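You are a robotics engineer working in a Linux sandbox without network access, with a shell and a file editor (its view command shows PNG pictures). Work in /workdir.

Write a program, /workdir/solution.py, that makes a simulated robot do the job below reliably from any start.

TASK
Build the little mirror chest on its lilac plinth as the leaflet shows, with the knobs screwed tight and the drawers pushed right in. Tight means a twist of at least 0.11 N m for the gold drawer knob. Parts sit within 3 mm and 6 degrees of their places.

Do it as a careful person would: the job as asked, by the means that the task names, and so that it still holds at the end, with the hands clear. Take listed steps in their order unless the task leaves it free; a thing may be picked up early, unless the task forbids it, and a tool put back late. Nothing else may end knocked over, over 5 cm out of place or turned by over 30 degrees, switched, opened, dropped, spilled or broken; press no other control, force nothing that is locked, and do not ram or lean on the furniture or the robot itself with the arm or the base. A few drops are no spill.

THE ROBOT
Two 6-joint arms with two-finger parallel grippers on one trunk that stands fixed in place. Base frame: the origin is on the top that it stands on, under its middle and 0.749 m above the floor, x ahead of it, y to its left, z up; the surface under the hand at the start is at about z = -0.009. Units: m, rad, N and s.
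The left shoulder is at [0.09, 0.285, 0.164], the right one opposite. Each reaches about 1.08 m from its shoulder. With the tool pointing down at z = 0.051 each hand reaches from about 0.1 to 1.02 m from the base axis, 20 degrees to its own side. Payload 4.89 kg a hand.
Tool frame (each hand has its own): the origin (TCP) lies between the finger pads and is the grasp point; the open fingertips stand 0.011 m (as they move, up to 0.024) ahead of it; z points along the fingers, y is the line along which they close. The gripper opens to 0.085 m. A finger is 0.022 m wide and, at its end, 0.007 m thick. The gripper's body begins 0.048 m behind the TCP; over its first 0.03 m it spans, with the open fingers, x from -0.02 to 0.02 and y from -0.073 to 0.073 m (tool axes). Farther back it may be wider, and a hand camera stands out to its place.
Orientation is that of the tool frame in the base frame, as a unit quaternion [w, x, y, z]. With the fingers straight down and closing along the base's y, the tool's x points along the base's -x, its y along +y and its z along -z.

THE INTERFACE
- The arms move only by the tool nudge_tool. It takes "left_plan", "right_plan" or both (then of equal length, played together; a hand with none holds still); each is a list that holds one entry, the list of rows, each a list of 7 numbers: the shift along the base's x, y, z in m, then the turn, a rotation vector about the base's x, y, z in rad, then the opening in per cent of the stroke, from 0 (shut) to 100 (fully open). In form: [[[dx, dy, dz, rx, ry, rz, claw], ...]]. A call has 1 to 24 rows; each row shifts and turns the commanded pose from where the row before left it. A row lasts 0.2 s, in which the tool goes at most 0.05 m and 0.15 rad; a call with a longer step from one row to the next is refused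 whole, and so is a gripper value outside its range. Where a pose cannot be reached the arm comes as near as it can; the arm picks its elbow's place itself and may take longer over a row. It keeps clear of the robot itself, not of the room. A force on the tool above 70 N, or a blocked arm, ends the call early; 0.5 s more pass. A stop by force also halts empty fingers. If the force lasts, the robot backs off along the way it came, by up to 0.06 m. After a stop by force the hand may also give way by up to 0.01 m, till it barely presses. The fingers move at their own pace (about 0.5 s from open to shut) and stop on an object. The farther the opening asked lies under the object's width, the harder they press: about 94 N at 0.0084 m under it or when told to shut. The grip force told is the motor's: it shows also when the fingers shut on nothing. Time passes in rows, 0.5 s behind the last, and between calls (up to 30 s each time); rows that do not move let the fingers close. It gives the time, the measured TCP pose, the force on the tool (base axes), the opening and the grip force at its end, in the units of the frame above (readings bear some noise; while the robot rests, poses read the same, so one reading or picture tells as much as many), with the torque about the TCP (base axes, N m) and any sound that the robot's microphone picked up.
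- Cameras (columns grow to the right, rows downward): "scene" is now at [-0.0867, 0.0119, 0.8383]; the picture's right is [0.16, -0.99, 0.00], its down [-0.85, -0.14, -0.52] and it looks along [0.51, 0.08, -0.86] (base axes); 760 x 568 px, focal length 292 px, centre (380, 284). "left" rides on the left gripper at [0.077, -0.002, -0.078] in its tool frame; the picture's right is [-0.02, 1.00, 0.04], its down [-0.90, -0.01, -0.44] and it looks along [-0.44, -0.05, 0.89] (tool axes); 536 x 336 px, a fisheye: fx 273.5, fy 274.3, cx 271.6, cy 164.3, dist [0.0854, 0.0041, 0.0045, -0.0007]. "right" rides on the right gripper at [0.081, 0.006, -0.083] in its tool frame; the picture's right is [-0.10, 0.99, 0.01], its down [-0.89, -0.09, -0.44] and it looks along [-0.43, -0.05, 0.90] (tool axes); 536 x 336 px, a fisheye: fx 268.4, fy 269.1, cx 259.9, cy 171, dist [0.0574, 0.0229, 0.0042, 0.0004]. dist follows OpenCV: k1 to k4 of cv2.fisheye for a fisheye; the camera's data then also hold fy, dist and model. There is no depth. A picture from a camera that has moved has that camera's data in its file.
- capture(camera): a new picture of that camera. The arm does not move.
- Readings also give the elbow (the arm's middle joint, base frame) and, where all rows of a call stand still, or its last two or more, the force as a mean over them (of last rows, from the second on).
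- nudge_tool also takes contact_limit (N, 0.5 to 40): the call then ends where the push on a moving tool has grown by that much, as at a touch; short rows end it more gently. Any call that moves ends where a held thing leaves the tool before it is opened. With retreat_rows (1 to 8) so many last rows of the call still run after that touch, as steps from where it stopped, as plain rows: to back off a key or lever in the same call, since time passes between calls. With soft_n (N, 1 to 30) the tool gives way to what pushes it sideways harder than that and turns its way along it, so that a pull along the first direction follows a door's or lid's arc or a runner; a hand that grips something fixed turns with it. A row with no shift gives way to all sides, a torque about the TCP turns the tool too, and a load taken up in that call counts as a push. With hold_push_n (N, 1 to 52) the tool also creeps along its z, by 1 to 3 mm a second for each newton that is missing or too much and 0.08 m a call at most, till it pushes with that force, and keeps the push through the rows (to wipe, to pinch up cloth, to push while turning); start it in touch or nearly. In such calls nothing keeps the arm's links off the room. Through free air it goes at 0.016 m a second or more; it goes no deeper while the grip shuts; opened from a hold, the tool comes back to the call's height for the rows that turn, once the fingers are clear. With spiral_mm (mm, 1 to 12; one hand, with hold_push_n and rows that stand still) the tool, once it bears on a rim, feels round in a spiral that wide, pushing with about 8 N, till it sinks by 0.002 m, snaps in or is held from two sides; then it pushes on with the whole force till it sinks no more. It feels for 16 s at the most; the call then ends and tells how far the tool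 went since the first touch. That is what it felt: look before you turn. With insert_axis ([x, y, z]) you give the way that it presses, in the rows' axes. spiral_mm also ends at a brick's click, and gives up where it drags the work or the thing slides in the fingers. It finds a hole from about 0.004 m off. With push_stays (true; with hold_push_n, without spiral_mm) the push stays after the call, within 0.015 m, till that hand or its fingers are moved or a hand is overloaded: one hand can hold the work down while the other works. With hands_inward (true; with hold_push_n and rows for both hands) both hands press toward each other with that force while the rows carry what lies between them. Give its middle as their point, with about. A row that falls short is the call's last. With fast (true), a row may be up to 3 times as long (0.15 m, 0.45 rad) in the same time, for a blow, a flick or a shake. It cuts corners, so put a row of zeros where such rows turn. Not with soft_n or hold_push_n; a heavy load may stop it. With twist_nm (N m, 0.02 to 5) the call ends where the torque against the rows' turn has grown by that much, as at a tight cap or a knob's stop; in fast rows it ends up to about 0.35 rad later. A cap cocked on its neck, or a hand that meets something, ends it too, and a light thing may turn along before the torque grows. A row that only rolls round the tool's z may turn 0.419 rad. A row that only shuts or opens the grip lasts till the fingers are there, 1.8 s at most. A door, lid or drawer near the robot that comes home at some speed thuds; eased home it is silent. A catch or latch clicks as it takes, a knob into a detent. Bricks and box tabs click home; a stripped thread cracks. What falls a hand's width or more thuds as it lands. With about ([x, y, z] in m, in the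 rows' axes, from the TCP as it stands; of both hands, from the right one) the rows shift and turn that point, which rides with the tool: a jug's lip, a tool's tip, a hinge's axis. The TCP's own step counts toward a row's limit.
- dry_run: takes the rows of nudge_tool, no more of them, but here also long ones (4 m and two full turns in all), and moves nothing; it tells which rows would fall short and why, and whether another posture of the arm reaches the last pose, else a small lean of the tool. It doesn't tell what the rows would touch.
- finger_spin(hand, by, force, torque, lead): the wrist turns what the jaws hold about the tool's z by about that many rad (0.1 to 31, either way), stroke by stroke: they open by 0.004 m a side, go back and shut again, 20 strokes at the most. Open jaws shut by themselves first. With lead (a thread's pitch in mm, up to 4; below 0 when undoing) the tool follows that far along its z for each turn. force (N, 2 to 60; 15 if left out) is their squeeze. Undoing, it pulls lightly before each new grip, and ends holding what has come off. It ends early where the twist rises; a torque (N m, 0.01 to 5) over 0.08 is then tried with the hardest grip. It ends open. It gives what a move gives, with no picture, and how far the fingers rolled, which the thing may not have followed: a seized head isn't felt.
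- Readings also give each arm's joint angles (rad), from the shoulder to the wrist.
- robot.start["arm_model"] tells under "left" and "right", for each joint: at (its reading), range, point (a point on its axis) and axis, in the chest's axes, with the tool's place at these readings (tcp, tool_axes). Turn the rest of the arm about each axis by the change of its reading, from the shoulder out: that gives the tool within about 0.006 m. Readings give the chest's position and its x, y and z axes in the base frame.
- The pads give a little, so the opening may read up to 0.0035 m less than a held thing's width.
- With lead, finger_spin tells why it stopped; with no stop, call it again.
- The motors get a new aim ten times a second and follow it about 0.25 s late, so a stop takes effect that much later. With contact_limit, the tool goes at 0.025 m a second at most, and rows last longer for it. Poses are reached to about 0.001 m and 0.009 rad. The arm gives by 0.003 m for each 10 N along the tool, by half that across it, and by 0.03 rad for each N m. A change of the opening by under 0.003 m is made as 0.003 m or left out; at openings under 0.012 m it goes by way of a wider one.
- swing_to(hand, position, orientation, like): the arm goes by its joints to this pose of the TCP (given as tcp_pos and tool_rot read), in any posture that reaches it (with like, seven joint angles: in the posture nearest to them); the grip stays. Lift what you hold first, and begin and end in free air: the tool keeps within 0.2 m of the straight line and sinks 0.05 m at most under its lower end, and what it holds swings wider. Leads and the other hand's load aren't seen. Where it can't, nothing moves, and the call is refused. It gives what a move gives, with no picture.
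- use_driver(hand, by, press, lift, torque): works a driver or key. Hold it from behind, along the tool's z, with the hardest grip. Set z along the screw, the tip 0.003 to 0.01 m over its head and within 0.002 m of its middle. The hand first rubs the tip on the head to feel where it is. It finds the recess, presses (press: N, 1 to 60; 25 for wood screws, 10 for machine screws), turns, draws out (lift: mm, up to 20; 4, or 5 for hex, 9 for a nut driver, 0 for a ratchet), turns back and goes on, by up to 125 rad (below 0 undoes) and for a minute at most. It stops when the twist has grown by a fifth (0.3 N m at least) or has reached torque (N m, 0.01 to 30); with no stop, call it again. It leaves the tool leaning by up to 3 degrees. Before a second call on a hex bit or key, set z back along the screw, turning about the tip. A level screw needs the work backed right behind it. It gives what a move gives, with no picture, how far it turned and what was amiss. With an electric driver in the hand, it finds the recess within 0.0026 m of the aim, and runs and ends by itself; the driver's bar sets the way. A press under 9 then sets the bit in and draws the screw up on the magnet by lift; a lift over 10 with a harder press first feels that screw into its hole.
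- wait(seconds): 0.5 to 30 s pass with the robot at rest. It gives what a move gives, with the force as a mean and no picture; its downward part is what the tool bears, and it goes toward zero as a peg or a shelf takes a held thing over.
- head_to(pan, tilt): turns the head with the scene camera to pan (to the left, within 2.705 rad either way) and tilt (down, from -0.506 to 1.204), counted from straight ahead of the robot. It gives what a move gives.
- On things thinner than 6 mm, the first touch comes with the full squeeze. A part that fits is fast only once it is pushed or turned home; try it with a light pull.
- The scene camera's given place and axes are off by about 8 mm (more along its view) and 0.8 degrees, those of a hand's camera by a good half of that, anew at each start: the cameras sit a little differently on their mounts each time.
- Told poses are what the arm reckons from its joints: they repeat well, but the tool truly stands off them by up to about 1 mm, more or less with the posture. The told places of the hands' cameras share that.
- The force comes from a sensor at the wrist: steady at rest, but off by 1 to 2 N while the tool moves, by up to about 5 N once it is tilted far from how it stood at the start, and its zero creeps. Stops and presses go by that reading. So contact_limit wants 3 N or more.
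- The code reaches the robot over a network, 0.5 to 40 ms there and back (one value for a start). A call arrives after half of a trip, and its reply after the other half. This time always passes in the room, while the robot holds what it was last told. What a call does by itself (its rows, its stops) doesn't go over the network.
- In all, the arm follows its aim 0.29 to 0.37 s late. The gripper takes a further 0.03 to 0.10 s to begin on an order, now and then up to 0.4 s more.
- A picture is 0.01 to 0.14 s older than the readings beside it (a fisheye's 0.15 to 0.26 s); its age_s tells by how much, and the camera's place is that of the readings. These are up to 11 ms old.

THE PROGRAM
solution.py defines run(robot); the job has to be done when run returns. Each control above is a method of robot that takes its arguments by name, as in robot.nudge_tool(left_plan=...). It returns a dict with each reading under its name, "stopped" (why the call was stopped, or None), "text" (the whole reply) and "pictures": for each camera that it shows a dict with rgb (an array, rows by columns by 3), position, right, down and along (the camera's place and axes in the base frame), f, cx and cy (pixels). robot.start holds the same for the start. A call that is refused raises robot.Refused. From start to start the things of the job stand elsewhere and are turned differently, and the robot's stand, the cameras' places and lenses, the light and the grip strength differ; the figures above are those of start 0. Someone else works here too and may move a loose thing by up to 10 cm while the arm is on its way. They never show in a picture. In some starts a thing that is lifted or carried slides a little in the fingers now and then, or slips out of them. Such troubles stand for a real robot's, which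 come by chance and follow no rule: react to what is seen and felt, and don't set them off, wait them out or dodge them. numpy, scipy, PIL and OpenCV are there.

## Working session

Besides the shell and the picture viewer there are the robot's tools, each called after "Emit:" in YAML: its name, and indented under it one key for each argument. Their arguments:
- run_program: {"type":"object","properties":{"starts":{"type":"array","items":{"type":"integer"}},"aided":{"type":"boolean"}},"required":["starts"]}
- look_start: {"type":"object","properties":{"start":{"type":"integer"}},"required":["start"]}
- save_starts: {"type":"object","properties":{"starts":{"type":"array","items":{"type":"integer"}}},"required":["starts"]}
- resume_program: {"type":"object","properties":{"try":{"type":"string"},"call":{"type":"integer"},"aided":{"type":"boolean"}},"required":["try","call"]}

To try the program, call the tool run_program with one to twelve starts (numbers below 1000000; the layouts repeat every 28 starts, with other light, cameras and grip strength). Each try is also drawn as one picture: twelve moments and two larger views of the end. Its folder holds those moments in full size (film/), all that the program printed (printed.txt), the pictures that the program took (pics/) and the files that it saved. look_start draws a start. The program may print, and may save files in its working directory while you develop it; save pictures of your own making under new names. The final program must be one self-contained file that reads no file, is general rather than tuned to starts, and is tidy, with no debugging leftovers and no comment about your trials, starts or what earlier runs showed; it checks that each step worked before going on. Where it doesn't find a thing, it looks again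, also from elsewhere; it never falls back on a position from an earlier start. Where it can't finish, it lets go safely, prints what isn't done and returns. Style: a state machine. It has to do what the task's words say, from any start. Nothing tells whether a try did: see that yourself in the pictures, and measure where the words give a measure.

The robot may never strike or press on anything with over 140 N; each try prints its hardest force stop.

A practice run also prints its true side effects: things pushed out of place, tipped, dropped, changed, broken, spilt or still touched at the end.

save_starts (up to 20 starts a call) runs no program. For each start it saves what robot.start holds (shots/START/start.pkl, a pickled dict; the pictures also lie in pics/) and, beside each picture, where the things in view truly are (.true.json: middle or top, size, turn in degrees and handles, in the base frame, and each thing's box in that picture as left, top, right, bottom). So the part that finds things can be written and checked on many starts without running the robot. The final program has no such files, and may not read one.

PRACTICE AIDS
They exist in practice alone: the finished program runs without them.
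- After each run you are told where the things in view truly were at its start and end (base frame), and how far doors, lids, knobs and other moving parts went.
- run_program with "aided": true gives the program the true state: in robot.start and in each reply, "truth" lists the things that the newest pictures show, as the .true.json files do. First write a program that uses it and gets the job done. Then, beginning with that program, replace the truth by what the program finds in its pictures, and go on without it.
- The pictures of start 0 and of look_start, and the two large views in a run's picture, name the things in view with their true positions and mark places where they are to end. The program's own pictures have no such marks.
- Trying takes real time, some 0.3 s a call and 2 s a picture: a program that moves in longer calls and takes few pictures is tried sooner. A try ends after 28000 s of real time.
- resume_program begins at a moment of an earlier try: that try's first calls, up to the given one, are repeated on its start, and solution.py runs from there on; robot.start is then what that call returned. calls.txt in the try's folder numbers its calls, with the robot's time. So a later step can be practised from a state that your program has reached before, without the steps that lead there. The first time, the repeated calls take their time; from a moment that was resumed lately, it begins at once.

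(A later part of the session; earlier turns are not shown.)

View /workdir/my/v.png

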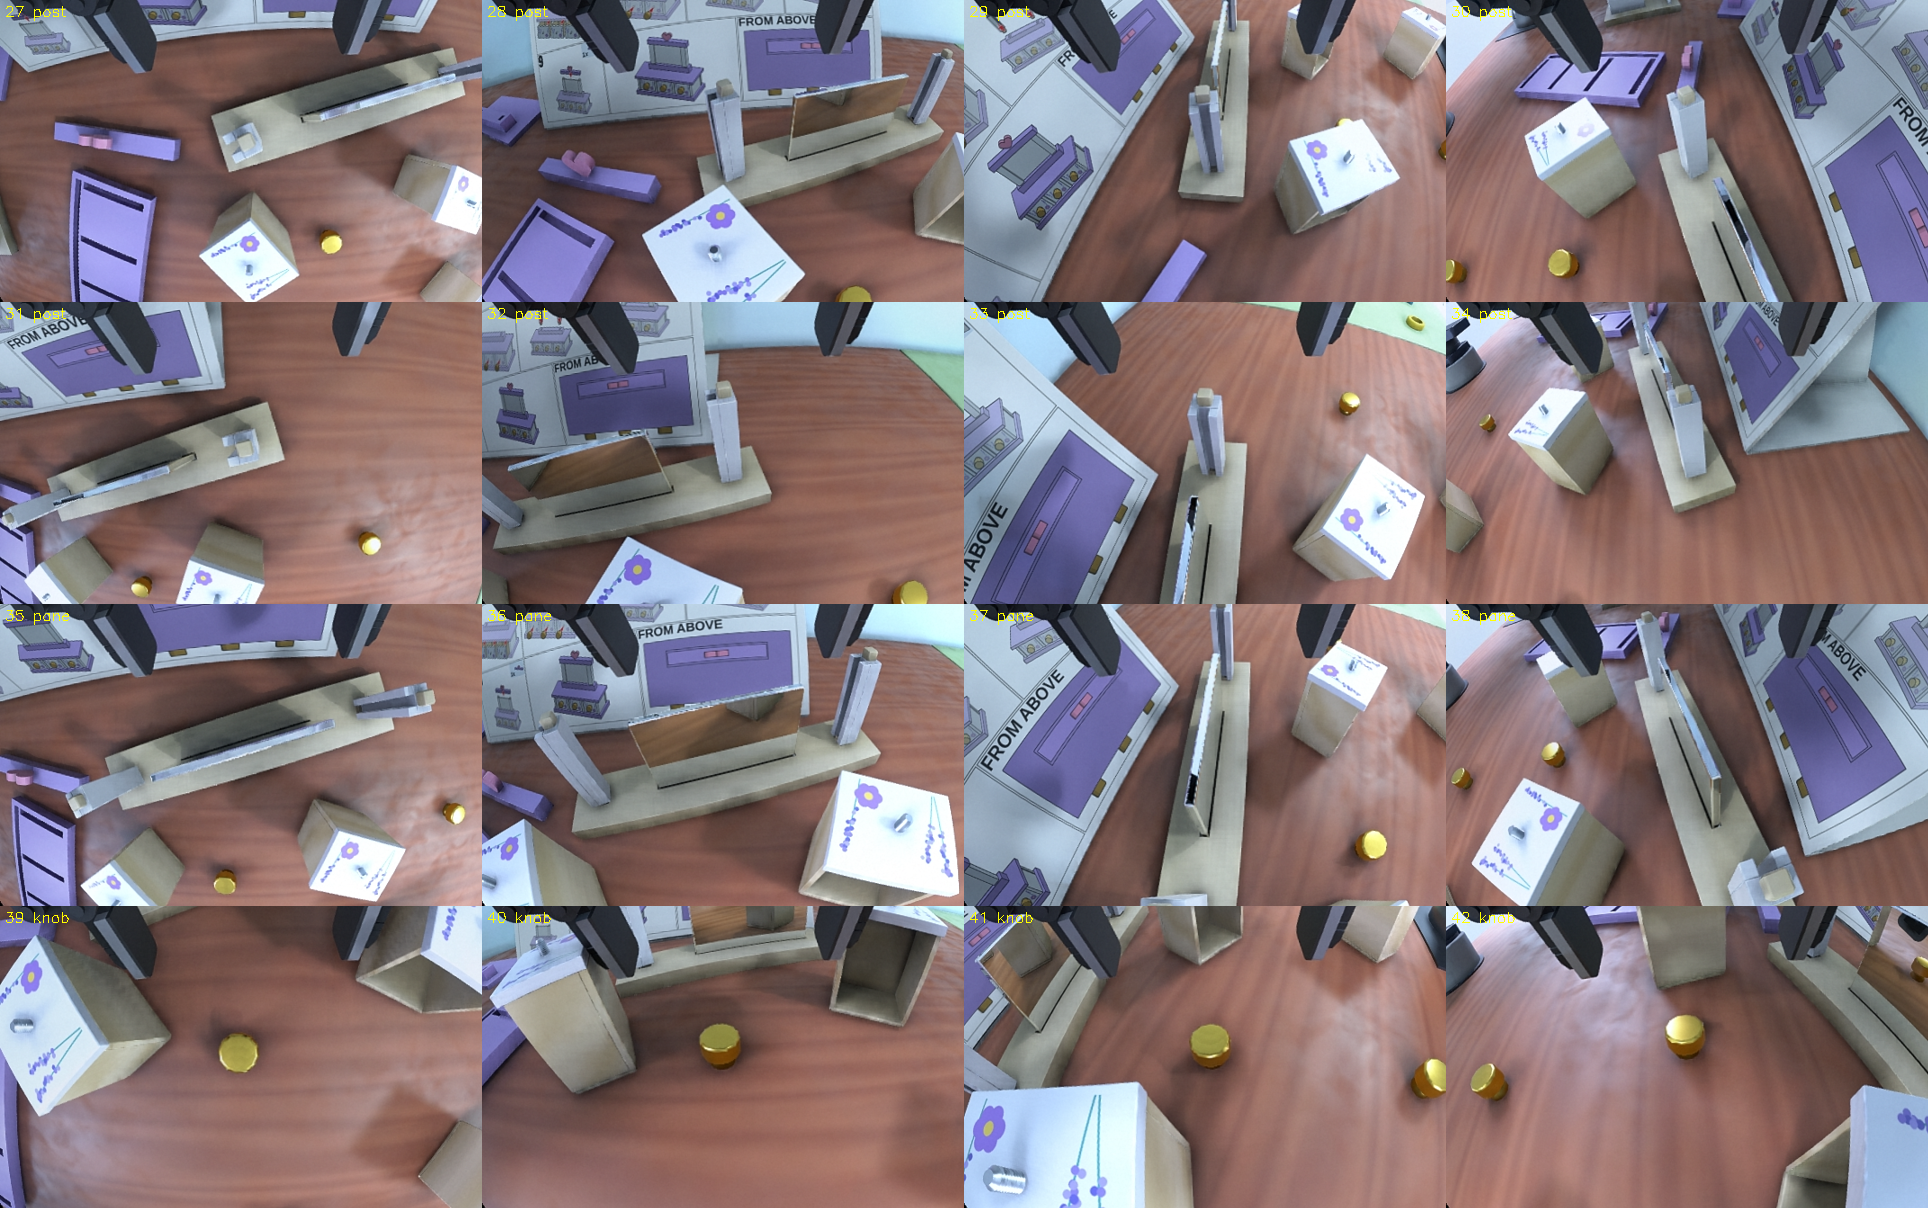

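```bash
cd /workdir; cat > src/a_poses.py <<'EOF'
"""Build the little mirror chest in the order of its leaflet.

The parts are found by colour and outline and located by fitting their edges in
the pictures of the hand cameras. Grasps and paths are planned against a model
of the desk. A state machine fetches, fits and checks one part after the other.
"""
import itertools
from collections import namedtuple

import cv2
import numpy as np
from scipy import ndimage
from scipy.spatial.transform import Rotation

MM = 0.001
DEG = np.pi / 180
EX, EY, EZ = np.eye(3)
SIDES = ("left", "right")


class Trouble(Exception):
    """A step did not work out; the state machine decides how to go on."""


# ------------------------------------------------------------------ poses (4 x 4, often stacked)

def norm(v):
    return np.linalg.norm(v, axis=-1)


def dot(a, b):
    return (a * b).sum(-1)


def unit(v):
    v = np.asarray(v, float)
    return v / np.maximum(norm(v), 1e-12)[..., None]


def heading(angle):
    """The level direction at that angle from the x axis."""
    return np.stack([np.cos(angle), np.sin(angle), np.zeros_like(angle, float)], -1)


def pose(position=(0, 0, 0), axes=np.eye(3)):
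    position, axes = np.asarray(position, float), np.asarray(axes, float)
    T = np.zeros(np.broadcast_shapes(position.shape[:-1], axes.shape[:-2]) + (4, 4))
    T[..., :3, :3], T[..., :3, 3], T[..., 3, 3] = axes, position, 1
    return T


def facing(position, y, z):
    """The pose whose z axis is z and whose y axis is as near to y as may be."""
    z = unit(z)
    x = unit(np.cross(y, z))
    return pose(position, np.stack(np.broadcast_arrays(x, np.cross(z, x), z), -1))


def turned(vector, about=(0, 0, 0)):
    """A turn by a rotation vector about a point."""
    axes = Rotation.from_rotvec(vector).as_matrix()
    about = np.asarray(about, float)
    return pose(about - axes @ about, axes)


def moved(step):
    """The pose that a shift and a rotation vector (six numbers) stand for."""
    step = np.asarray(step, float)
    return pose(step[..., :3], Rotation.from_rotvec(step[..., 3:]).as_matrix())


def step_between(a, b):
    """The shift and the rotation vector, in the outer axes, that lead from pose a to pose b."""
    turn = Rotation.from_matrix(b[..., :3, :3] @ np.swapaxes(a[..., :3, :3], -1, -2))
    return np.concatenate([b[..., :3, 3] - a[..., :3, 3], turn.as_rotvec()], -1)


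def apart(a, b):
    """The distance and the angle between two poses."""
    step = step_between(a, b)
    return norm(step[..., :3]), norm(step[..., 3:])


def between(a, b, count):
    """Evenly spaced poses on the straight way from a (left out) to b."""
    steps = np.arange(1, count + 1)[:, None] / count * step_between(a, b)
    return pose(a[:3, 3] + steps[:, :3], moved(steps)[:, :3, :3] @ a[:3, :3])


def inverse(T):
    axes = np.swapaxes(T[..., :3, :3], -1, -2)
    return pose(-(axes @ T[..., :3, 3:])[..., 0], axes)


def apply(T, points):
    if T.ndim == 2:
        return np.asarray(points) @ T[:3, :3].T + T[:3, 3]
    return points @ np.swapaxes(T[:, :3, :3], 1, 2) + T[:, None, :3, 3]
EOF
cat > src/b_shapes.py <<'EOF'


# ------------------------------------------------------------------ shapes

Solid = namedtuple("Solid", "colour low high round")


def box(colour, x, y, z):
    """A block in mm; each extent is a (from, to) pair or a centred length."""
    low, high = np.array([(-e / 2, e / 2) if np.isscalar(e) else sorted(e) for e in (x, y, z)]).T
    return Solid(colour, low * MM, high * MM, False)


def disc(colour, diameter, z):
    return box(colour, diameter, diameter, z)._replace(round=True)


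class Shape:
    """Blocks and upright cylinders, less those of the colour "hole", with points on their
    edges and faces."""

    def __init__(self, solids, spacing=3 * MM):
        self.colours = np.array([solid.colour for solid in solids])
        self.middles = np.array([(solid.low + solid.high) / 2 for solid in solids])
        self.halves = np.array([(solid.high - solid.low) / 2 for solid in solids])
        self.round = np.array([solid.round for solid in solids])
        self.full = self.colours != "hole"
        self.low = (self.middles - self.halves)[self.full].min(0)
        self.high = (self.middles + self.halves)[self.full].max(0)
        self.middle, self.radius = (self.low + self.high) / 2, norm(self.high - self.low) / 2
        if spacing:
            self.sample_edges(spacing)
            self.sample_faces(1.5 * spacing)

    def gaps(self, points):
        """The signed distance from each point to each solid."""
        q = np.abs(points[..., None, :] - self.middles)
        if self.round.any():
            q[..., 0] = np.where(self.round, np.hypot(q[..., 0], q[..., 1]), q[..., 0])
            q[..., 1] *= ~self.round
        q -= self.halves
        return norm(np.maximum(q, 0)) + np.minimum(q.max(-1), 0)

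    def contains(self, points):
        inside = self.gaps(points) < 0
        return inside[..., self.full].any(-1) & ~inside[..., ~self.full].any(-1)

    def blocks(self, eye, points):
        """Whether the shape lies between the eye and each point."""
        halves = self.halves[self.full]
        start = (eye - self.middles[self.full]) / halves
        ray = (points - eye)[:, None] / halves
        ray[np.abs(ray) < 1e-9] = 1e-9
        near = ((-np.sign(ray) - start) / ray).max(2)
        far = ((np.sign(ray) - start) / ray).min(2)
        if self.round.any():
            a, b = dot(ray[..., :2], ray[..., :2]), dot(ray[..., :2], start[:, :2])
            square = b * b - a * (dot(start[:, :2], start[:, :2]) - 1)
            root = np.where(self.round[self.full], np.sign(square) * np.abs(square) ** 0.5, np.inf)
            near, far = np.maximum(near, (-b - root) / a), np.minimum(far, (-b + root) / a)
        return ((near < far) & (far > 0) & (near < 1)).any(1)

    def sample_edges(self, spacing):
        """Points on the outer edges, with each edge's direction and outward direction."""
        samples = []
        for middle, half, is_round in zip(self.middles, self.halves, self.round):
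            if is_round:
                rays = heading(np.linspace(0, 2 * np.pi, 8 + int(6 * half[0] / spacing))[1:])
                samples += [(middle + half * (ray + end * EZ), ray, EZ)
                            for ray in rays for end in (-1, 1)]
                continue
            for k, (i, j) in itertools.product(range(3), itertools.product((-1, 1), repeat=2)):
                along, u, v = np.roll(np.eye(3), -k, 0)
                count = max(1, round(2 * half[k] / spacing))
                samples += [(middle + half * (share * along + i * u + j * v), u, v)
                            for share in (np.arange(count) + 0.5) * 2 / count - 1]
        points, u, v = np.moveaxis(np.array(samples), 1, 0)
        around = np.stack([u + v, u - v, -u - v, v - u], 1)
        filled = self.contains(points[:, None] + around * 0.05 * MM)
        keep = (filled.sum(1) == 1) & (self.colour_at(points) != "pink")
        self.edge_points, self.edge_ways = points[keep], np.cross(u, v)[keep]
        self.edge_outs = -unit((around * filled[..., None]).sum(1)[keep])

    def sample_faces(self, spacing):
        """Points just off the outer faces, with their colours."""
        faces = []
        for middle, half, is_round in zip(self.middles, self.halves, self.round):
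            counts = np.ceil(2 * half / spacing).astype(int)
            for k, end in itertools.product(range(3), (-1, 1)):
                shares = [(np.arange(n) + 0.5) * 2 / n - 1 for n in counts]
                shares[k] = [end]
                grid = np.array(list(itertools.product(*shares)))
                out = np.tile(end * np.eye(3)[k], (len(grid), 1))
                if is_round:
                    grid[:, :2] = unit(grid[:, :2]) * np.abs(grid[:, :2]).max(1, keepdims=True)
                    out = out if k == 2 else unit(grid * [1, 1, 0])
                points, lift = middle + half * grid, out * 0.05 * MM
                faces.append((points + lift)[self.contains(points - lift) & ~self.contains(points + lift)])
        self.face_points = np.vstack(faces)
        self.face_colours = self.colour_at(self.face_points)

    def colour_at(self, points):
        return self.colours[self.full][self.gaps(points)[:, self.full].argmin(1)]

    def outline(self, eye):
        """Points just off the edges and the cylinders' contours, with their directions."""
        points, ways = [self.edge_points + self.edge_outs * 0.02 * MM], [self.edge_ways]
        for middle, half in zip(self.middles[self.round], self.halves[self.round]):
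            x, y = (eye - middle)[:2]
            swing = np.arccos(min(1, half[0] / np.hypot(x, y)))
            for side, share in itertools.product((-1, 1), (-0.6, -0.2, 0.2, 0.6)):
                ray = heading(np.arctan2(y, x) + side * swing)
                points.append(middle + half * (ray + share * EZ) + ray * 0.02 * MM)
                ways.append(EZ)
        return np.vstack(points), np.vstack(ways)


class Thing:
    """A shape at some pose and scale."""

    def __init__(self, shape, where, scale=1.0):
        self.shape, self.pose, self.scale = shape, where, scale

    def at(self, x=0, y=0, z=0):
        """The thing's frame, shifted by mm of its drawing."""
        return self.pose @ pose(np.array([x, y, z]) * MM * self.scale)

    def to_world(self, points):
        return apply(self.pose, points * self.scale)

    def to_own(self, points):
        return (points - self.pose[:3, 3]) @ self.pose[:3, :3] / self.scale

    @property
    def middle(self):
        return self.to_world(self.shape.middle)

    def gap(self, points, far):
        """The distance from each point to the thing, or far if it is more than that."""
        own = self.to_own(points)
        margin = far / self.scale
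        near = ((own > self.shape.low - margin) & (own < self.shape.high + margin)).all(-1)
        gap = np.full(near.shape, far)
        if near.any():
            gap[near] = self.shape.gaps(own[near])[:, self.shape.full].min(1) * self.scale
        return np.minimum(gap, far)

    def hides(self, eye, points):
        hidden = norm(np.cross(unit(points - eye), self.middle - eye)) < self.shape.radius * self.scale
        if hidden.any():
            hidden[hidden] = self.shape.blocks(self.to_own(eye), self.to_own(points[hidden]))
        return hidden


def fingertip(width):
    """How far the fingertips stand ahead of the TCP at that opening."""
    return np.sqrt(0.0575 ** 2 - (width / 2 - 0.0057) ** 2) - 0.033


def finger_solids(width):
    """Both fingers with their links, in the tool frame."""
    y, z = width / 2 / MM, fingertip(width) / MM
    blocks = [(22, y, y + 8, z - 38, z), (22, y + 6, y + 14, z - 38, z - 15),
              (28, y + 2, y + 22, z - 45, z - 28), (40, y + 1, y + 15, z - 58, z - 38),
              (28, y + 15, y + 32, z - 58, z - 39), (40, 0, y + 8, -75, z - 56),
              (24, y + 18, y / 2 + 52, z - 72, z - 54), (24, 30, y / 4 + 62, -94, z - 70)]
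    return [box("black", wide, (side * inner, side * outer), (back, front))
            for wide, inner, outer, back, front in blocks for side in (1, -1)]


HAND_BODY = [disc("black", 80, (-150, -66)), box("black", (36, 96), 36, (-108, -66)),
             box("black", (-62, -36), 36, (-108, -78))]
EOF
cat > src/d_arm.py <<'EOF'


# ------------------------------------------------------------------ the arms

class Linkage:
    """Closed-form kinematics of an arm in its elbow-up posture; the left one is a mirror image."""

    JOINTS = [0, 1, 3, 4, 5, 6]
    RADII = np.array([0.075] * 3 + [0.07] * 2 + [0.055] * 7 + [0.065] * 3 + [0.045] * 8 + [0.055] * 9)
    UPPER, LOWER, WRIST = slice(0, 15), slice(15, 23), slice(23, None)

    def __init__(self, model, chest):
        points = np.array(model["point"])[self.JOINTS]
        axes = np.array(model["axis"])[self.JOINTS]
        self.low, self.high = np.array(model["range"])[self.JOINTS].T
        self.base = points[0] + chest
        self.mirror = np.array([1, np.sign(axes[0, 2]), 1])
        self.shoulder, self.elbow, _, self.offset = (points[1:5] - points[0]) @ axes[1] * self.mirror[1]
        self.upper, self.lower = norm(np.cross(np.diff(points[1:4], axis=0), axes[1]))
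        self.wrist = abs((points[5] - points[4]) @ axes[4])
        self.hand = abs((model["tcp"] - points[4]) @ axes[5])

    def solve(self, tools):
        """The joint angles for each tool pose, and how far they keep from limits and singularities."""
        x, z = tools[:, :3, 0] * self.mirror, tools[:, :3, 2] * self.mirror
        centre = (tools[:, :3, 3] - self.base) * self.mirror - self.hand * z
        aside = np.arcsin(np.clip(self.offset / norm(centre[:, :2]), 0, 1))
        pan = np.arctan2(centre[:, 1], centre[:, 0]) - aside
        out, across = heading(pan), heading(pan + np.pi / 2)
        link = unit(np.cross(z, across))
        end = centre - self.wrist * link
        u, v = dot(end, out), end[:, 2]
        cosine = (u * u + v * v - self.upper ** 2 - self.lower ** 2) / (2 * self.upper * self.lower)
        bend = np.arccos(np.clip(cosine, -1, 1))
        lift = np.arctan2(u, v) - np.arctan2(self.lower * np.sin(bend), self.upper + self.lower * cosine)
        pitch = lift + bend + np.arctan2(link[:, 2], dot(link, out))
        yaw = np.arccos(np.clip(dot(z, across), -1, 1))
        roll = np.arctan2(-dot(x, np.cross(z, link)), -dot(x, link))
        joints = np.stack([pan, lift, bend, pitch, yaw, roll], 1)
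        margins = np.c_[joints - self.low, self.high - joints, bend - 0.4, yaw - 0.4, 2.74 - yaw, 0.85 - aside]
        return joints, margins.min(1) - 0.05

    def place(self, joints):
        """The tool pose and the middles of the spheres that cover the arm, for each set of angles."""
        pan, lift, bend, pitch, yaw, roll = joints.T[..., None]
        out, across = heading(pan[:, 0]), heading(pan[:, 0] + np.pi / 2)
        elbow = self.upper * (np.sin(lift) * out + np.cos(lift) * EZ)
        end = elbow + self.lower * (np.sin(lift + bend) * out + np.cos(lift + bend) * EZ)
        link = np.cos(lift + bend - pitch) * out - np.sin(lift + bend - pitch) * EZ
        z = np.cos(yaw) * across + np.sin(yaw) * np.cross(across, link)
        x = -np.cos(roll) * link - np.sin(roll) * np.cross(z, link)
        knee = end + self.offset * across
        centre = knee + self.wrist * link
        spheres = ([0 * out - height * EZ for height in (0.12, 0.06, 0)]
                   + [share * self.shoulder * across for share in (0.5, 1)]
                   + [self.shoulder * across + k / 8 * elbow for k in range(1, 8)]
                   + [elbow + share * self.shoulder * across for share in (1, 0.5, 0.1)]
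                   + [elbow + self.elbow * across + k / 9 * (end - elbow) for k in range(1, 9)]
                   + [end + share * self.offset * across for share in (0, 0.5)]
                   + [knee + share * self.wrist * link for share in (-0.15, 0.4)]
                   + [centre + length * z for length in (-0.015, 0.01, 0.035, 0.06, 0.085)])
        x, z, tcp = x * self.mirror, z * self.mirror, (centre + self.hand * z) * self.mirror
        tools = pose(tcp + self.base, np.stack([x, np.cross(z, x), z], -1))
        return tools, np.stack(spheres, 1) * self.mirror + self.base

    def sweep(self, start, goal):
        """The tool poses, a row apart, on the straight way in joint space from start to goal."""
        (a, b), _ = self.solve(np.array([start, goal]))
        shares = np.linspace(0, 1, 60)
        fine = self.place(a + shares[:, None] * (b - a))[0]
        lengths, angles = apart(fine[:-1], fine[1:])
        rows = np.r_[0, np.cumsum(np.maximum(lengths / Arm.ROW_LENGTH, angles / Arm.ROW_ANGLE))]
        shares = np.interp(np.linspace(0, rows[-1], int(rows[-1]) + 2)[1:-1], rows, shares)
        return np.array([*self.place(a + shares[:, None] * (b - a))[0], goal])


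class Link:
    """The robot's controls, with the newest readings kept."""

    def __init__(self, robot):
        self.robot, self.readings = robot, dict(robot.start)

    def call(self, control, **arguments):
        try:
            reply = getattr(self.robot, control)(**arguments)
        except self.robot.Refused as refusal:
            raise Trouble(f"{control} was refused: {refusal}") from refusal
        self.readings.update(reply)
        return reply


class Arm:
    """One arm with its gripper. The aim is the commanded pose, the tool the measured one."""

    ROW_LENGTH, ROW_ANGLE, ROWS = 0.044, 0.135, 24
    STROKE = 0.0853
    RESOLUTION = np.array([MM] * 3 + [0.5 * DEG] * 3)

    def __init__(self, link, side):
        self.link, self.side = link, side
        self.linkage = Linkage(link.readings["arm_model"][side], link.readings["chest position"])
        self.aim, self.opening = self.tool, self.STROKE
        self.load, self.hold = None, None

    def reading(self, name):
        return np.array(self.link.readings[f"{self.side}_{name}"], float)

    @property
    def tool(self):
        return pose(self.reading("tcp_pos"), Rotation.from_quat(np.roll(self.reading("tool_rot"), -1)).as_matrix())

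    @property
    def force(self):
        return self.reading("wrist_force")

    @property
    def width(self):
        return float(self.reading("grip_width"))

    @property
    def joints(self):
        return self.reading("joint angles")[Linkage.JOINTS]

    @property
    def spheres(self):
        return self.linkage.place(self.joints[None])[1][0]

    def play(self, path, **options):
        """Command the poses of the path, one a row. Tells whether the robot stopped early."""
        path = np.array(path)
        claw = float(np.clip(100 * self.opening / self.STROKE, 0, 100))
        stopped = False
        for first in range(0, len(path), self.ROWS):
            poses = np.array([self.aim, *path[first:first + self.ROWS]])
            rows = [[*row, claw] for row in step_between(poses[:-1], poses[1:]).tolist()]
            stopped = bool(self.link.call("nudge_tool", **{f"{self.side}_plan": [rows]}, **options)["stopped"])
            self.aim = self.tool if stopped or "hold_push_n" in options else poses[-1]
            if self.load:
                self.load.pose = self.tool @ self.hold
            if stopped:
                break
            distance, angle = apart(self.aim, self.tool)
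            if distance > 0.025 or angle > 0.1:
                self.aim = self.tool
                raise Trouble(f"the {self.side} arm fell short of its aim")
        return stopped

    def line(self, start, goal, pace=1.0):
        distance, angle = apart(start, goal)
        return between(start, goal, 1 + int(max(distance / self.ROW_LENGTH, angle / self.ROW_ANGLE) / pace))

    def glide(self, goal, pace=1.0, **options):
        """Go straight to the goal. Tells whether the robot stopped early."""
        return self.play(self.line(self.aim, goal, pace), **options)

    def rest(self, rows=2):
        self.play([self.aim] * rows)

    def settle(self, goal):
        """In free air, come as near to the goal as the motors' resolution allows."""
        if self.play([*self.line(self.aim, goal), goal]):
            raise Trouble(f"the {self.side} hand met something")
        for _ in range(2):
            self.aim = self.tool
            error = step_between(self.aim, goal) / self.RESOLUTION
            if np.abs(error).max() < 0.65:
                break
            step = np.round(error) * self.RESOLUTION
            self.play([pose(step[:3]) @ turned(step[3:], self.aim[:3, 3]) @ self.aim] * 2)
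        self.aim = self.tool

    def grip(self, opening):
        self.opening = min(opening, self.STROKE)
        self.rest(1)
EOF
cat > dev/kin_test.py <<'EOF'
import pickle,time
for f in('a_poses','b_shapes','d_arm'): exec(open(f'src/{f}.py').read())
o=pickle.load(open('shots/2/start.pkl','rb'))
S=pickle.load(open('runs/007_start2/shots.pkl','rb'))
for h in SIDES:
    L=Linkage(o['arm_model'][h],o['chest position']); print({k:np.round(v,4) for k,v in vars(L).items() if k not in('low','high')})
    T=np.array([pose(r[h+'_tcp_pos'],Rotation.from_quat(np.roll(r[h+'_tool_rot'],-1)).as_matrix()) for n,hh,r in S if hh==h]); q=np.array([r[h+'_joint angles'] for n,hh,r in S if hh==h])[:,Linkage.JOINTS]
    qq,m=L.solve(T); print(np.abs(qq-q).max(0).round(4),m.min()); print([a.max() for a in apart(L.place(qq)[0],T)],L.place(qq)[1].shape,len(L.RADII))
    p=L.sweep(T[0],T[20]); print(len(p),[a.max() for a in apart(p[:-1],p[1:])])
t=time.time(); s=Shape(finger_solids(.02)+HAND_BODY,6*MM); print(time.time()-t,len(s.edge_points),len(s.face_points))
EOF
python3 dev/kin_test.py
```

```text
{'base': array([0.06  , 0.4199, 0.1639]), 'mirror': array([ 1., -1.,  1.]), 'shoulder': np.float64(0.138), 'elbow': np.float64(0.007), 'offset': np.float64(0.134), 'upper': np.float64(0.4251), 'lower': np.float64(0.3921), 'wrist': np.float64(0.1001), 'hand': np.float64(0.242)}
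[0.0023 0.0028 0.0028 0.0045 0.0018 0.0028] 0.047379420214544596
[np.float64(2.6910028968576024e-16), np.float64(4.808670516706291e-16)] (35, 32, 3) 32
12 [np.float64(0.029005642514978395), np.float64(0.12965925155580765)]
{'base': array([ 0.06  , -0.4201,  0.1639]), 'mirror': array([1., 1., 1.]), 'shoulder': np.float64(0.138), 'elbow': np.float64(0.007), 'offset': np.float64(0.1341), 'upper': np.float64(0.4251), 'lower': np.float64(0.392), 'wrist': np.float64(0.1), 'hand': np.float64(0.242)}
[0.0014 0.0018 0.0024 0.0029 0.0021 0.002 ] 0.28492773759734674
[np.float64(2.7894008272968645e-16), np.float64(5.424963588297246e-16)] (33, 32, 3) 32
12 [np.float64(0.018483163389885916), np.float64(0.12814837466111956)]
0.03230023384094238 585 1209
```

```bash
cd /workdir; cat > src/e_desk.py <<'EOF'


# ------------------------------------------------------------------ the desk and the ways across it

@functools.lru_cache(maxsize=None)
def hand_model(width_mm):
    """The hand's shape at that opening and points that cover it."""
    shape = Shape(finger_solids(width_mm * MM) + HAND_BODY, 5 * MM)
    corners = (shape.middles[:, None] + shape.halves[:, None] * CORNERS).reshape(-1, 3)
    points = np.vstack([corners, shape.edge_points, shape.face_points])
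    cell = np.where(points[:, 2:] > -0.015, 4.5 * MM, 13 * MM)
    return shape, points[np.unique(np.round(points / cell) * cell, axis=0, return_index=True)[1]]


def hand_at(tool, width):
    return Thing(hand_model(round(width / MM))[0], tool)


class Desk:
    """What is known to stand on and around the desk."""

    FAR = 0.03

    def __init__(self, arms):
        self.arms, self.height = arms, 0.0
        self.things, self.walls = [], []
        stand = [box("grey", (-110, 50), 70, (0, 130)), disc("grey", 130, (0, 45)), box("grey", (-130, 5), 80, (0, 900))]
        self.fixtures = [Thing(Shape(stand, None), pose())]
        self.fixtures += [Thing(Shape([box("grey", 200, 200, (0, 18))], None), pose(arm.linkage.base * [1, 1, 0]))
                          for arm in arms]

    def other(self, arm):
        return self.arms[arm is self.arms[0]]

    @staticmethod
    def parking(arm):
        return facing(arm.linkage.base + [0.31, 0, 0.17], EY, -EZ)

    def clearance(self, arm, tools, width, load=None, things=None, beside=None):
        """How far the arm, the hand and its load keep from everything else, for each tool pose.

        load is a thing posed in the tool frame, and beside the other hand's pose and opening
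        (parked if left out). A pose out of reach counts as -1.
        """
        tools = np.reshape(tools, (-1, 4, 4))
        joints, margins = arm.linkage.solve(tools)
        result = np.full(len(tools), -1.0)
        reached = margins > 0
        if not reached.any():
            return result
        tools, radii = tools[reached], Linkage.RADII
        spheres = arm.linkage.place(joints[reached])[1]
        own = hand_model(round(width / MM))[1]
        if load:
            own = np.vstack([own, load.to_world(load.shape.edge_points[::2])])
        points = apply(tools, own)
        other = self.other(arm)
        other_tool, other_width = beside or (self.parking(other), Arm.STROKE)
        other_spheres = other.linkage.place(other.linkage.solve(other_tool[None])[0])[1]
        gaps = [points[..., 2] - self.height, (spheres[..., 2] - radii - self.height)[:, Linkage.WRIST]]
        for thing in [*(self.things if things is None else things), *self.fixtures, *self.walls,
                      hand_at(other_tool, other_width)]:
            if thing is not arm.load:
                near = thing.gap(tools[:, :3, 3], 1.0) < norm(own).max() + self.FAR
                gap = np.full((len(tools), 1), self.FAR)
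                gap[near, 0] = thing.gap(points[near], self.FAR).min(1)
                gaps += [gap, (thing.gap(spheres, 0.11) - radii)[:, 5:]]
        few, trunk = points[:, ::7], slice(0, Linkage.WRIST.start)
        for a, a_radii, b, b_radii in (
                (few, 0.015, spheres[:, trunk], radii[trunk]), (few, 0.015, other_spheres, radii),
                (spheres, radii[:, None] + 0.01, other_spheres, radii),
                (spheres[:, Linkage.WRIST], radii[Linkage.WRIST, None], spheres[:, Linkage.UPPER], radii[Linkage.UPPER])):
            gaps.append((norm(a[:, :, None] - b[:, None]) - a_radii - b_radii).min(2))
        result[reached] = np.min([gap.min(1) for gap in gaps], 0)
        return result

    def lifted(self, tool, height, width, load=None):
        """The pose, raised if need be till hand and load are that high above the desk."""
        lowest = apply(tool, hand_model(round(width / MM))[1])[:, 2].min()
        if load:
            lowest = min(lowest, apply(tool, load.to_world(load.shape.edge_points))[:, 2].min())
        return pose(EZ * max(0.0, self.height + height - lowest)) @ tool

    def route(self, arm, goal, heights=(0.115, 0.16, 0.21, 0.27)):
        """A clear way for the arm: up, across in joint space and down again."""
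        other = self.other(arm)
        start, width = arm.aim, max(arm.width, arm.opening)
        load = arm.load and Thing(arm.load.shape, arm.hold, arm.load.scale)
        scene = dict(width=width, load=load, beside=(other.tool, other.width))
        ends = self.clearance(arm, [start, goal], **scene)
        if ends[1] < 0:
            raise Trouble(f"the {arm.side} arm has no room at its goal")
        for by_way_of, height in itertools.product(((), (self.parking(arm),)), heights):
            stops = [self.lifted(start, height, width, load), *by_way_of, self.lifted(goal, height, width, load)]
            across = np.vstack([arm.linkage.sweep(a, b) for a, b in zip(stops, stops[1:])])
            legs = [(start, arm.line(start, stops[0]), min(ends[0], 0.008) - 0.003),
                    (stops[0], across, 0.012),
                    (stops[-1], arm.line(stops[-1], goal), min(ends[1], 0.008) - 0.003)]
            if all(self.clearance(arm, finer(first, leg), **scene).min() >= need for first, leg, need in legs):
                return np.vstack([leg for _, leg, _ in legs])
        raise Trouble(f"the {arm.side} arm has no clear way")

    def travel(self, arm, goal, **options):
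        if arm.play(self.route(arm, goal, **options)):
            raise Trouble(f"the {arm.side} arm met something on its way")

    def park(self, arm):
        if apart(arm.aim, self.parking(arm))[0] > 0.01:
            self.travel(arm, self.parking(arm))


def finer(start, path):
    return np.vstack([between(a, b, 2) for a, b in zip([start, *path], path)])
EOF
sed -i 's/^import itertools/import functools\nimport itertools/; s/^SIDES = .*/&\nCORNERS = np.array(list(itertools.product((-1, 1), repeat=3)))/' src/a_poses.py
cat src/a_poses.py src/b_shapes.py src/d_arm.py src/e_desk.py > solution.py; cat >> solution.py <<'EOF'
import pickle,time
def run(robot):
    link=Link(robot); arms=[Arm(link,s) for s in SIDES]; desk=Desk(arms); shots=[]
    truth={t['name']:t for t in robot.start['truth']}
    pl=np.array(truth['lilac chest plinth']['centre'])
    mount={}
    for a in arms:
        P=robot.start['pictures'][a.side]; mount[a]=inverse(a.tool)@facing(P['position'],P['down'],P['along'])
    def shot(h,name):
        link.call('wait',seconds=.7); r=dict(link.readings); r.update(robot.capture(camera=h)); shots.append((name,h,r))
    for a in arms: a.glide(desk.parking(a))
    link.call('head_to',pan=0.,tilt=1.05); shot('scene','scene')
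    foot=min(.5,truth['acrylic mirror pane']['centre'][0]+.06) if 'acrylic mirror pane' in truth else .45
    desk.walls=[Thing(Shape([box('white',(0,300),1400,(0,350))],None),pose([foot,0,0])@turned(EY*.55)),Thing(Shape([box('white',(0,300),2000,2000)],None),pose([foot+.19,0,0])),Thing(Shape([box('white',2000,(560,900),2000)],None),pose())]
    def go(a,T,name):
        try: desk.travel(a,T); shot(a.side,name)
        except Trouble as e: print(name,e,link.readings['text'][-200:] if 'short' in str(e) else '')
    for a in arms:
        m=a.linkage.mirror
        for k,(eye,tgt) in enumerate((((.28,-.40),(.25,-.40)),((.36,-.38),(.50,-.40)),((.36,-.16),(.42,-.16)),((.27,0),(.29,-.02)),((.14,-.12),(.13,-.13)))):
            eye=np.r_[eye,.34]*m; tgt=np.r_[tgt,0]*m
            go(a,facing(eye,(eye-a.linkage.base)*[1,1,0],tgt-eye)@inverse(mount[a]),'survey')
        az=np.arctan2(*(pl-a.linkage.base)[1::-1])
        for k,(tilt,lean,roll,d,right,down) in enumerate(((0,0,-130,.24,0,5),(30,-90,-110,.24,15,5),(30,180,-70,.24,-20,10),(0,0,-45,.21,25,10),(35,-90,0,.24,0,0),(0,0,0,.32,0,-15),(40,180,0,.22,0,15),(25,0,20,.22,-25,-10),(35,90,45,.24,10,15),(0,0,80,.21,-15,15),(30,135,110,.26,25,-10),(0,0,135,.24,0,0))):
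            for shrink in(1,.7,.4,0):
                z=-(np.cos(tilt*shrink*DEG)*EZ+np.sin(tilt*shrink*DEG)*heading(az+m[1]*lean*DEG))
                T=facing([0,0,0],heading(az+m[1]*(roll-15)*DEG+np.pi/2),z); C=T@mount[a]
                ray=C[:3,:3]@unit([np.tan(right*DEG),np.tan(down*DEG),1])
                T=desk.lifted(pose(pl-d*ray-C[:3,3])@T,.115,a.width)
                if desk.clearance(a,T,a.width)[0]>.015: go(a,T,'cal%d'%k); break
            else: print('no room',a.side,k)
        desk.park(a)
    pickle.dump(shots,open('shots.pkl','wb'))
EOF
```

```text
(no output)
```

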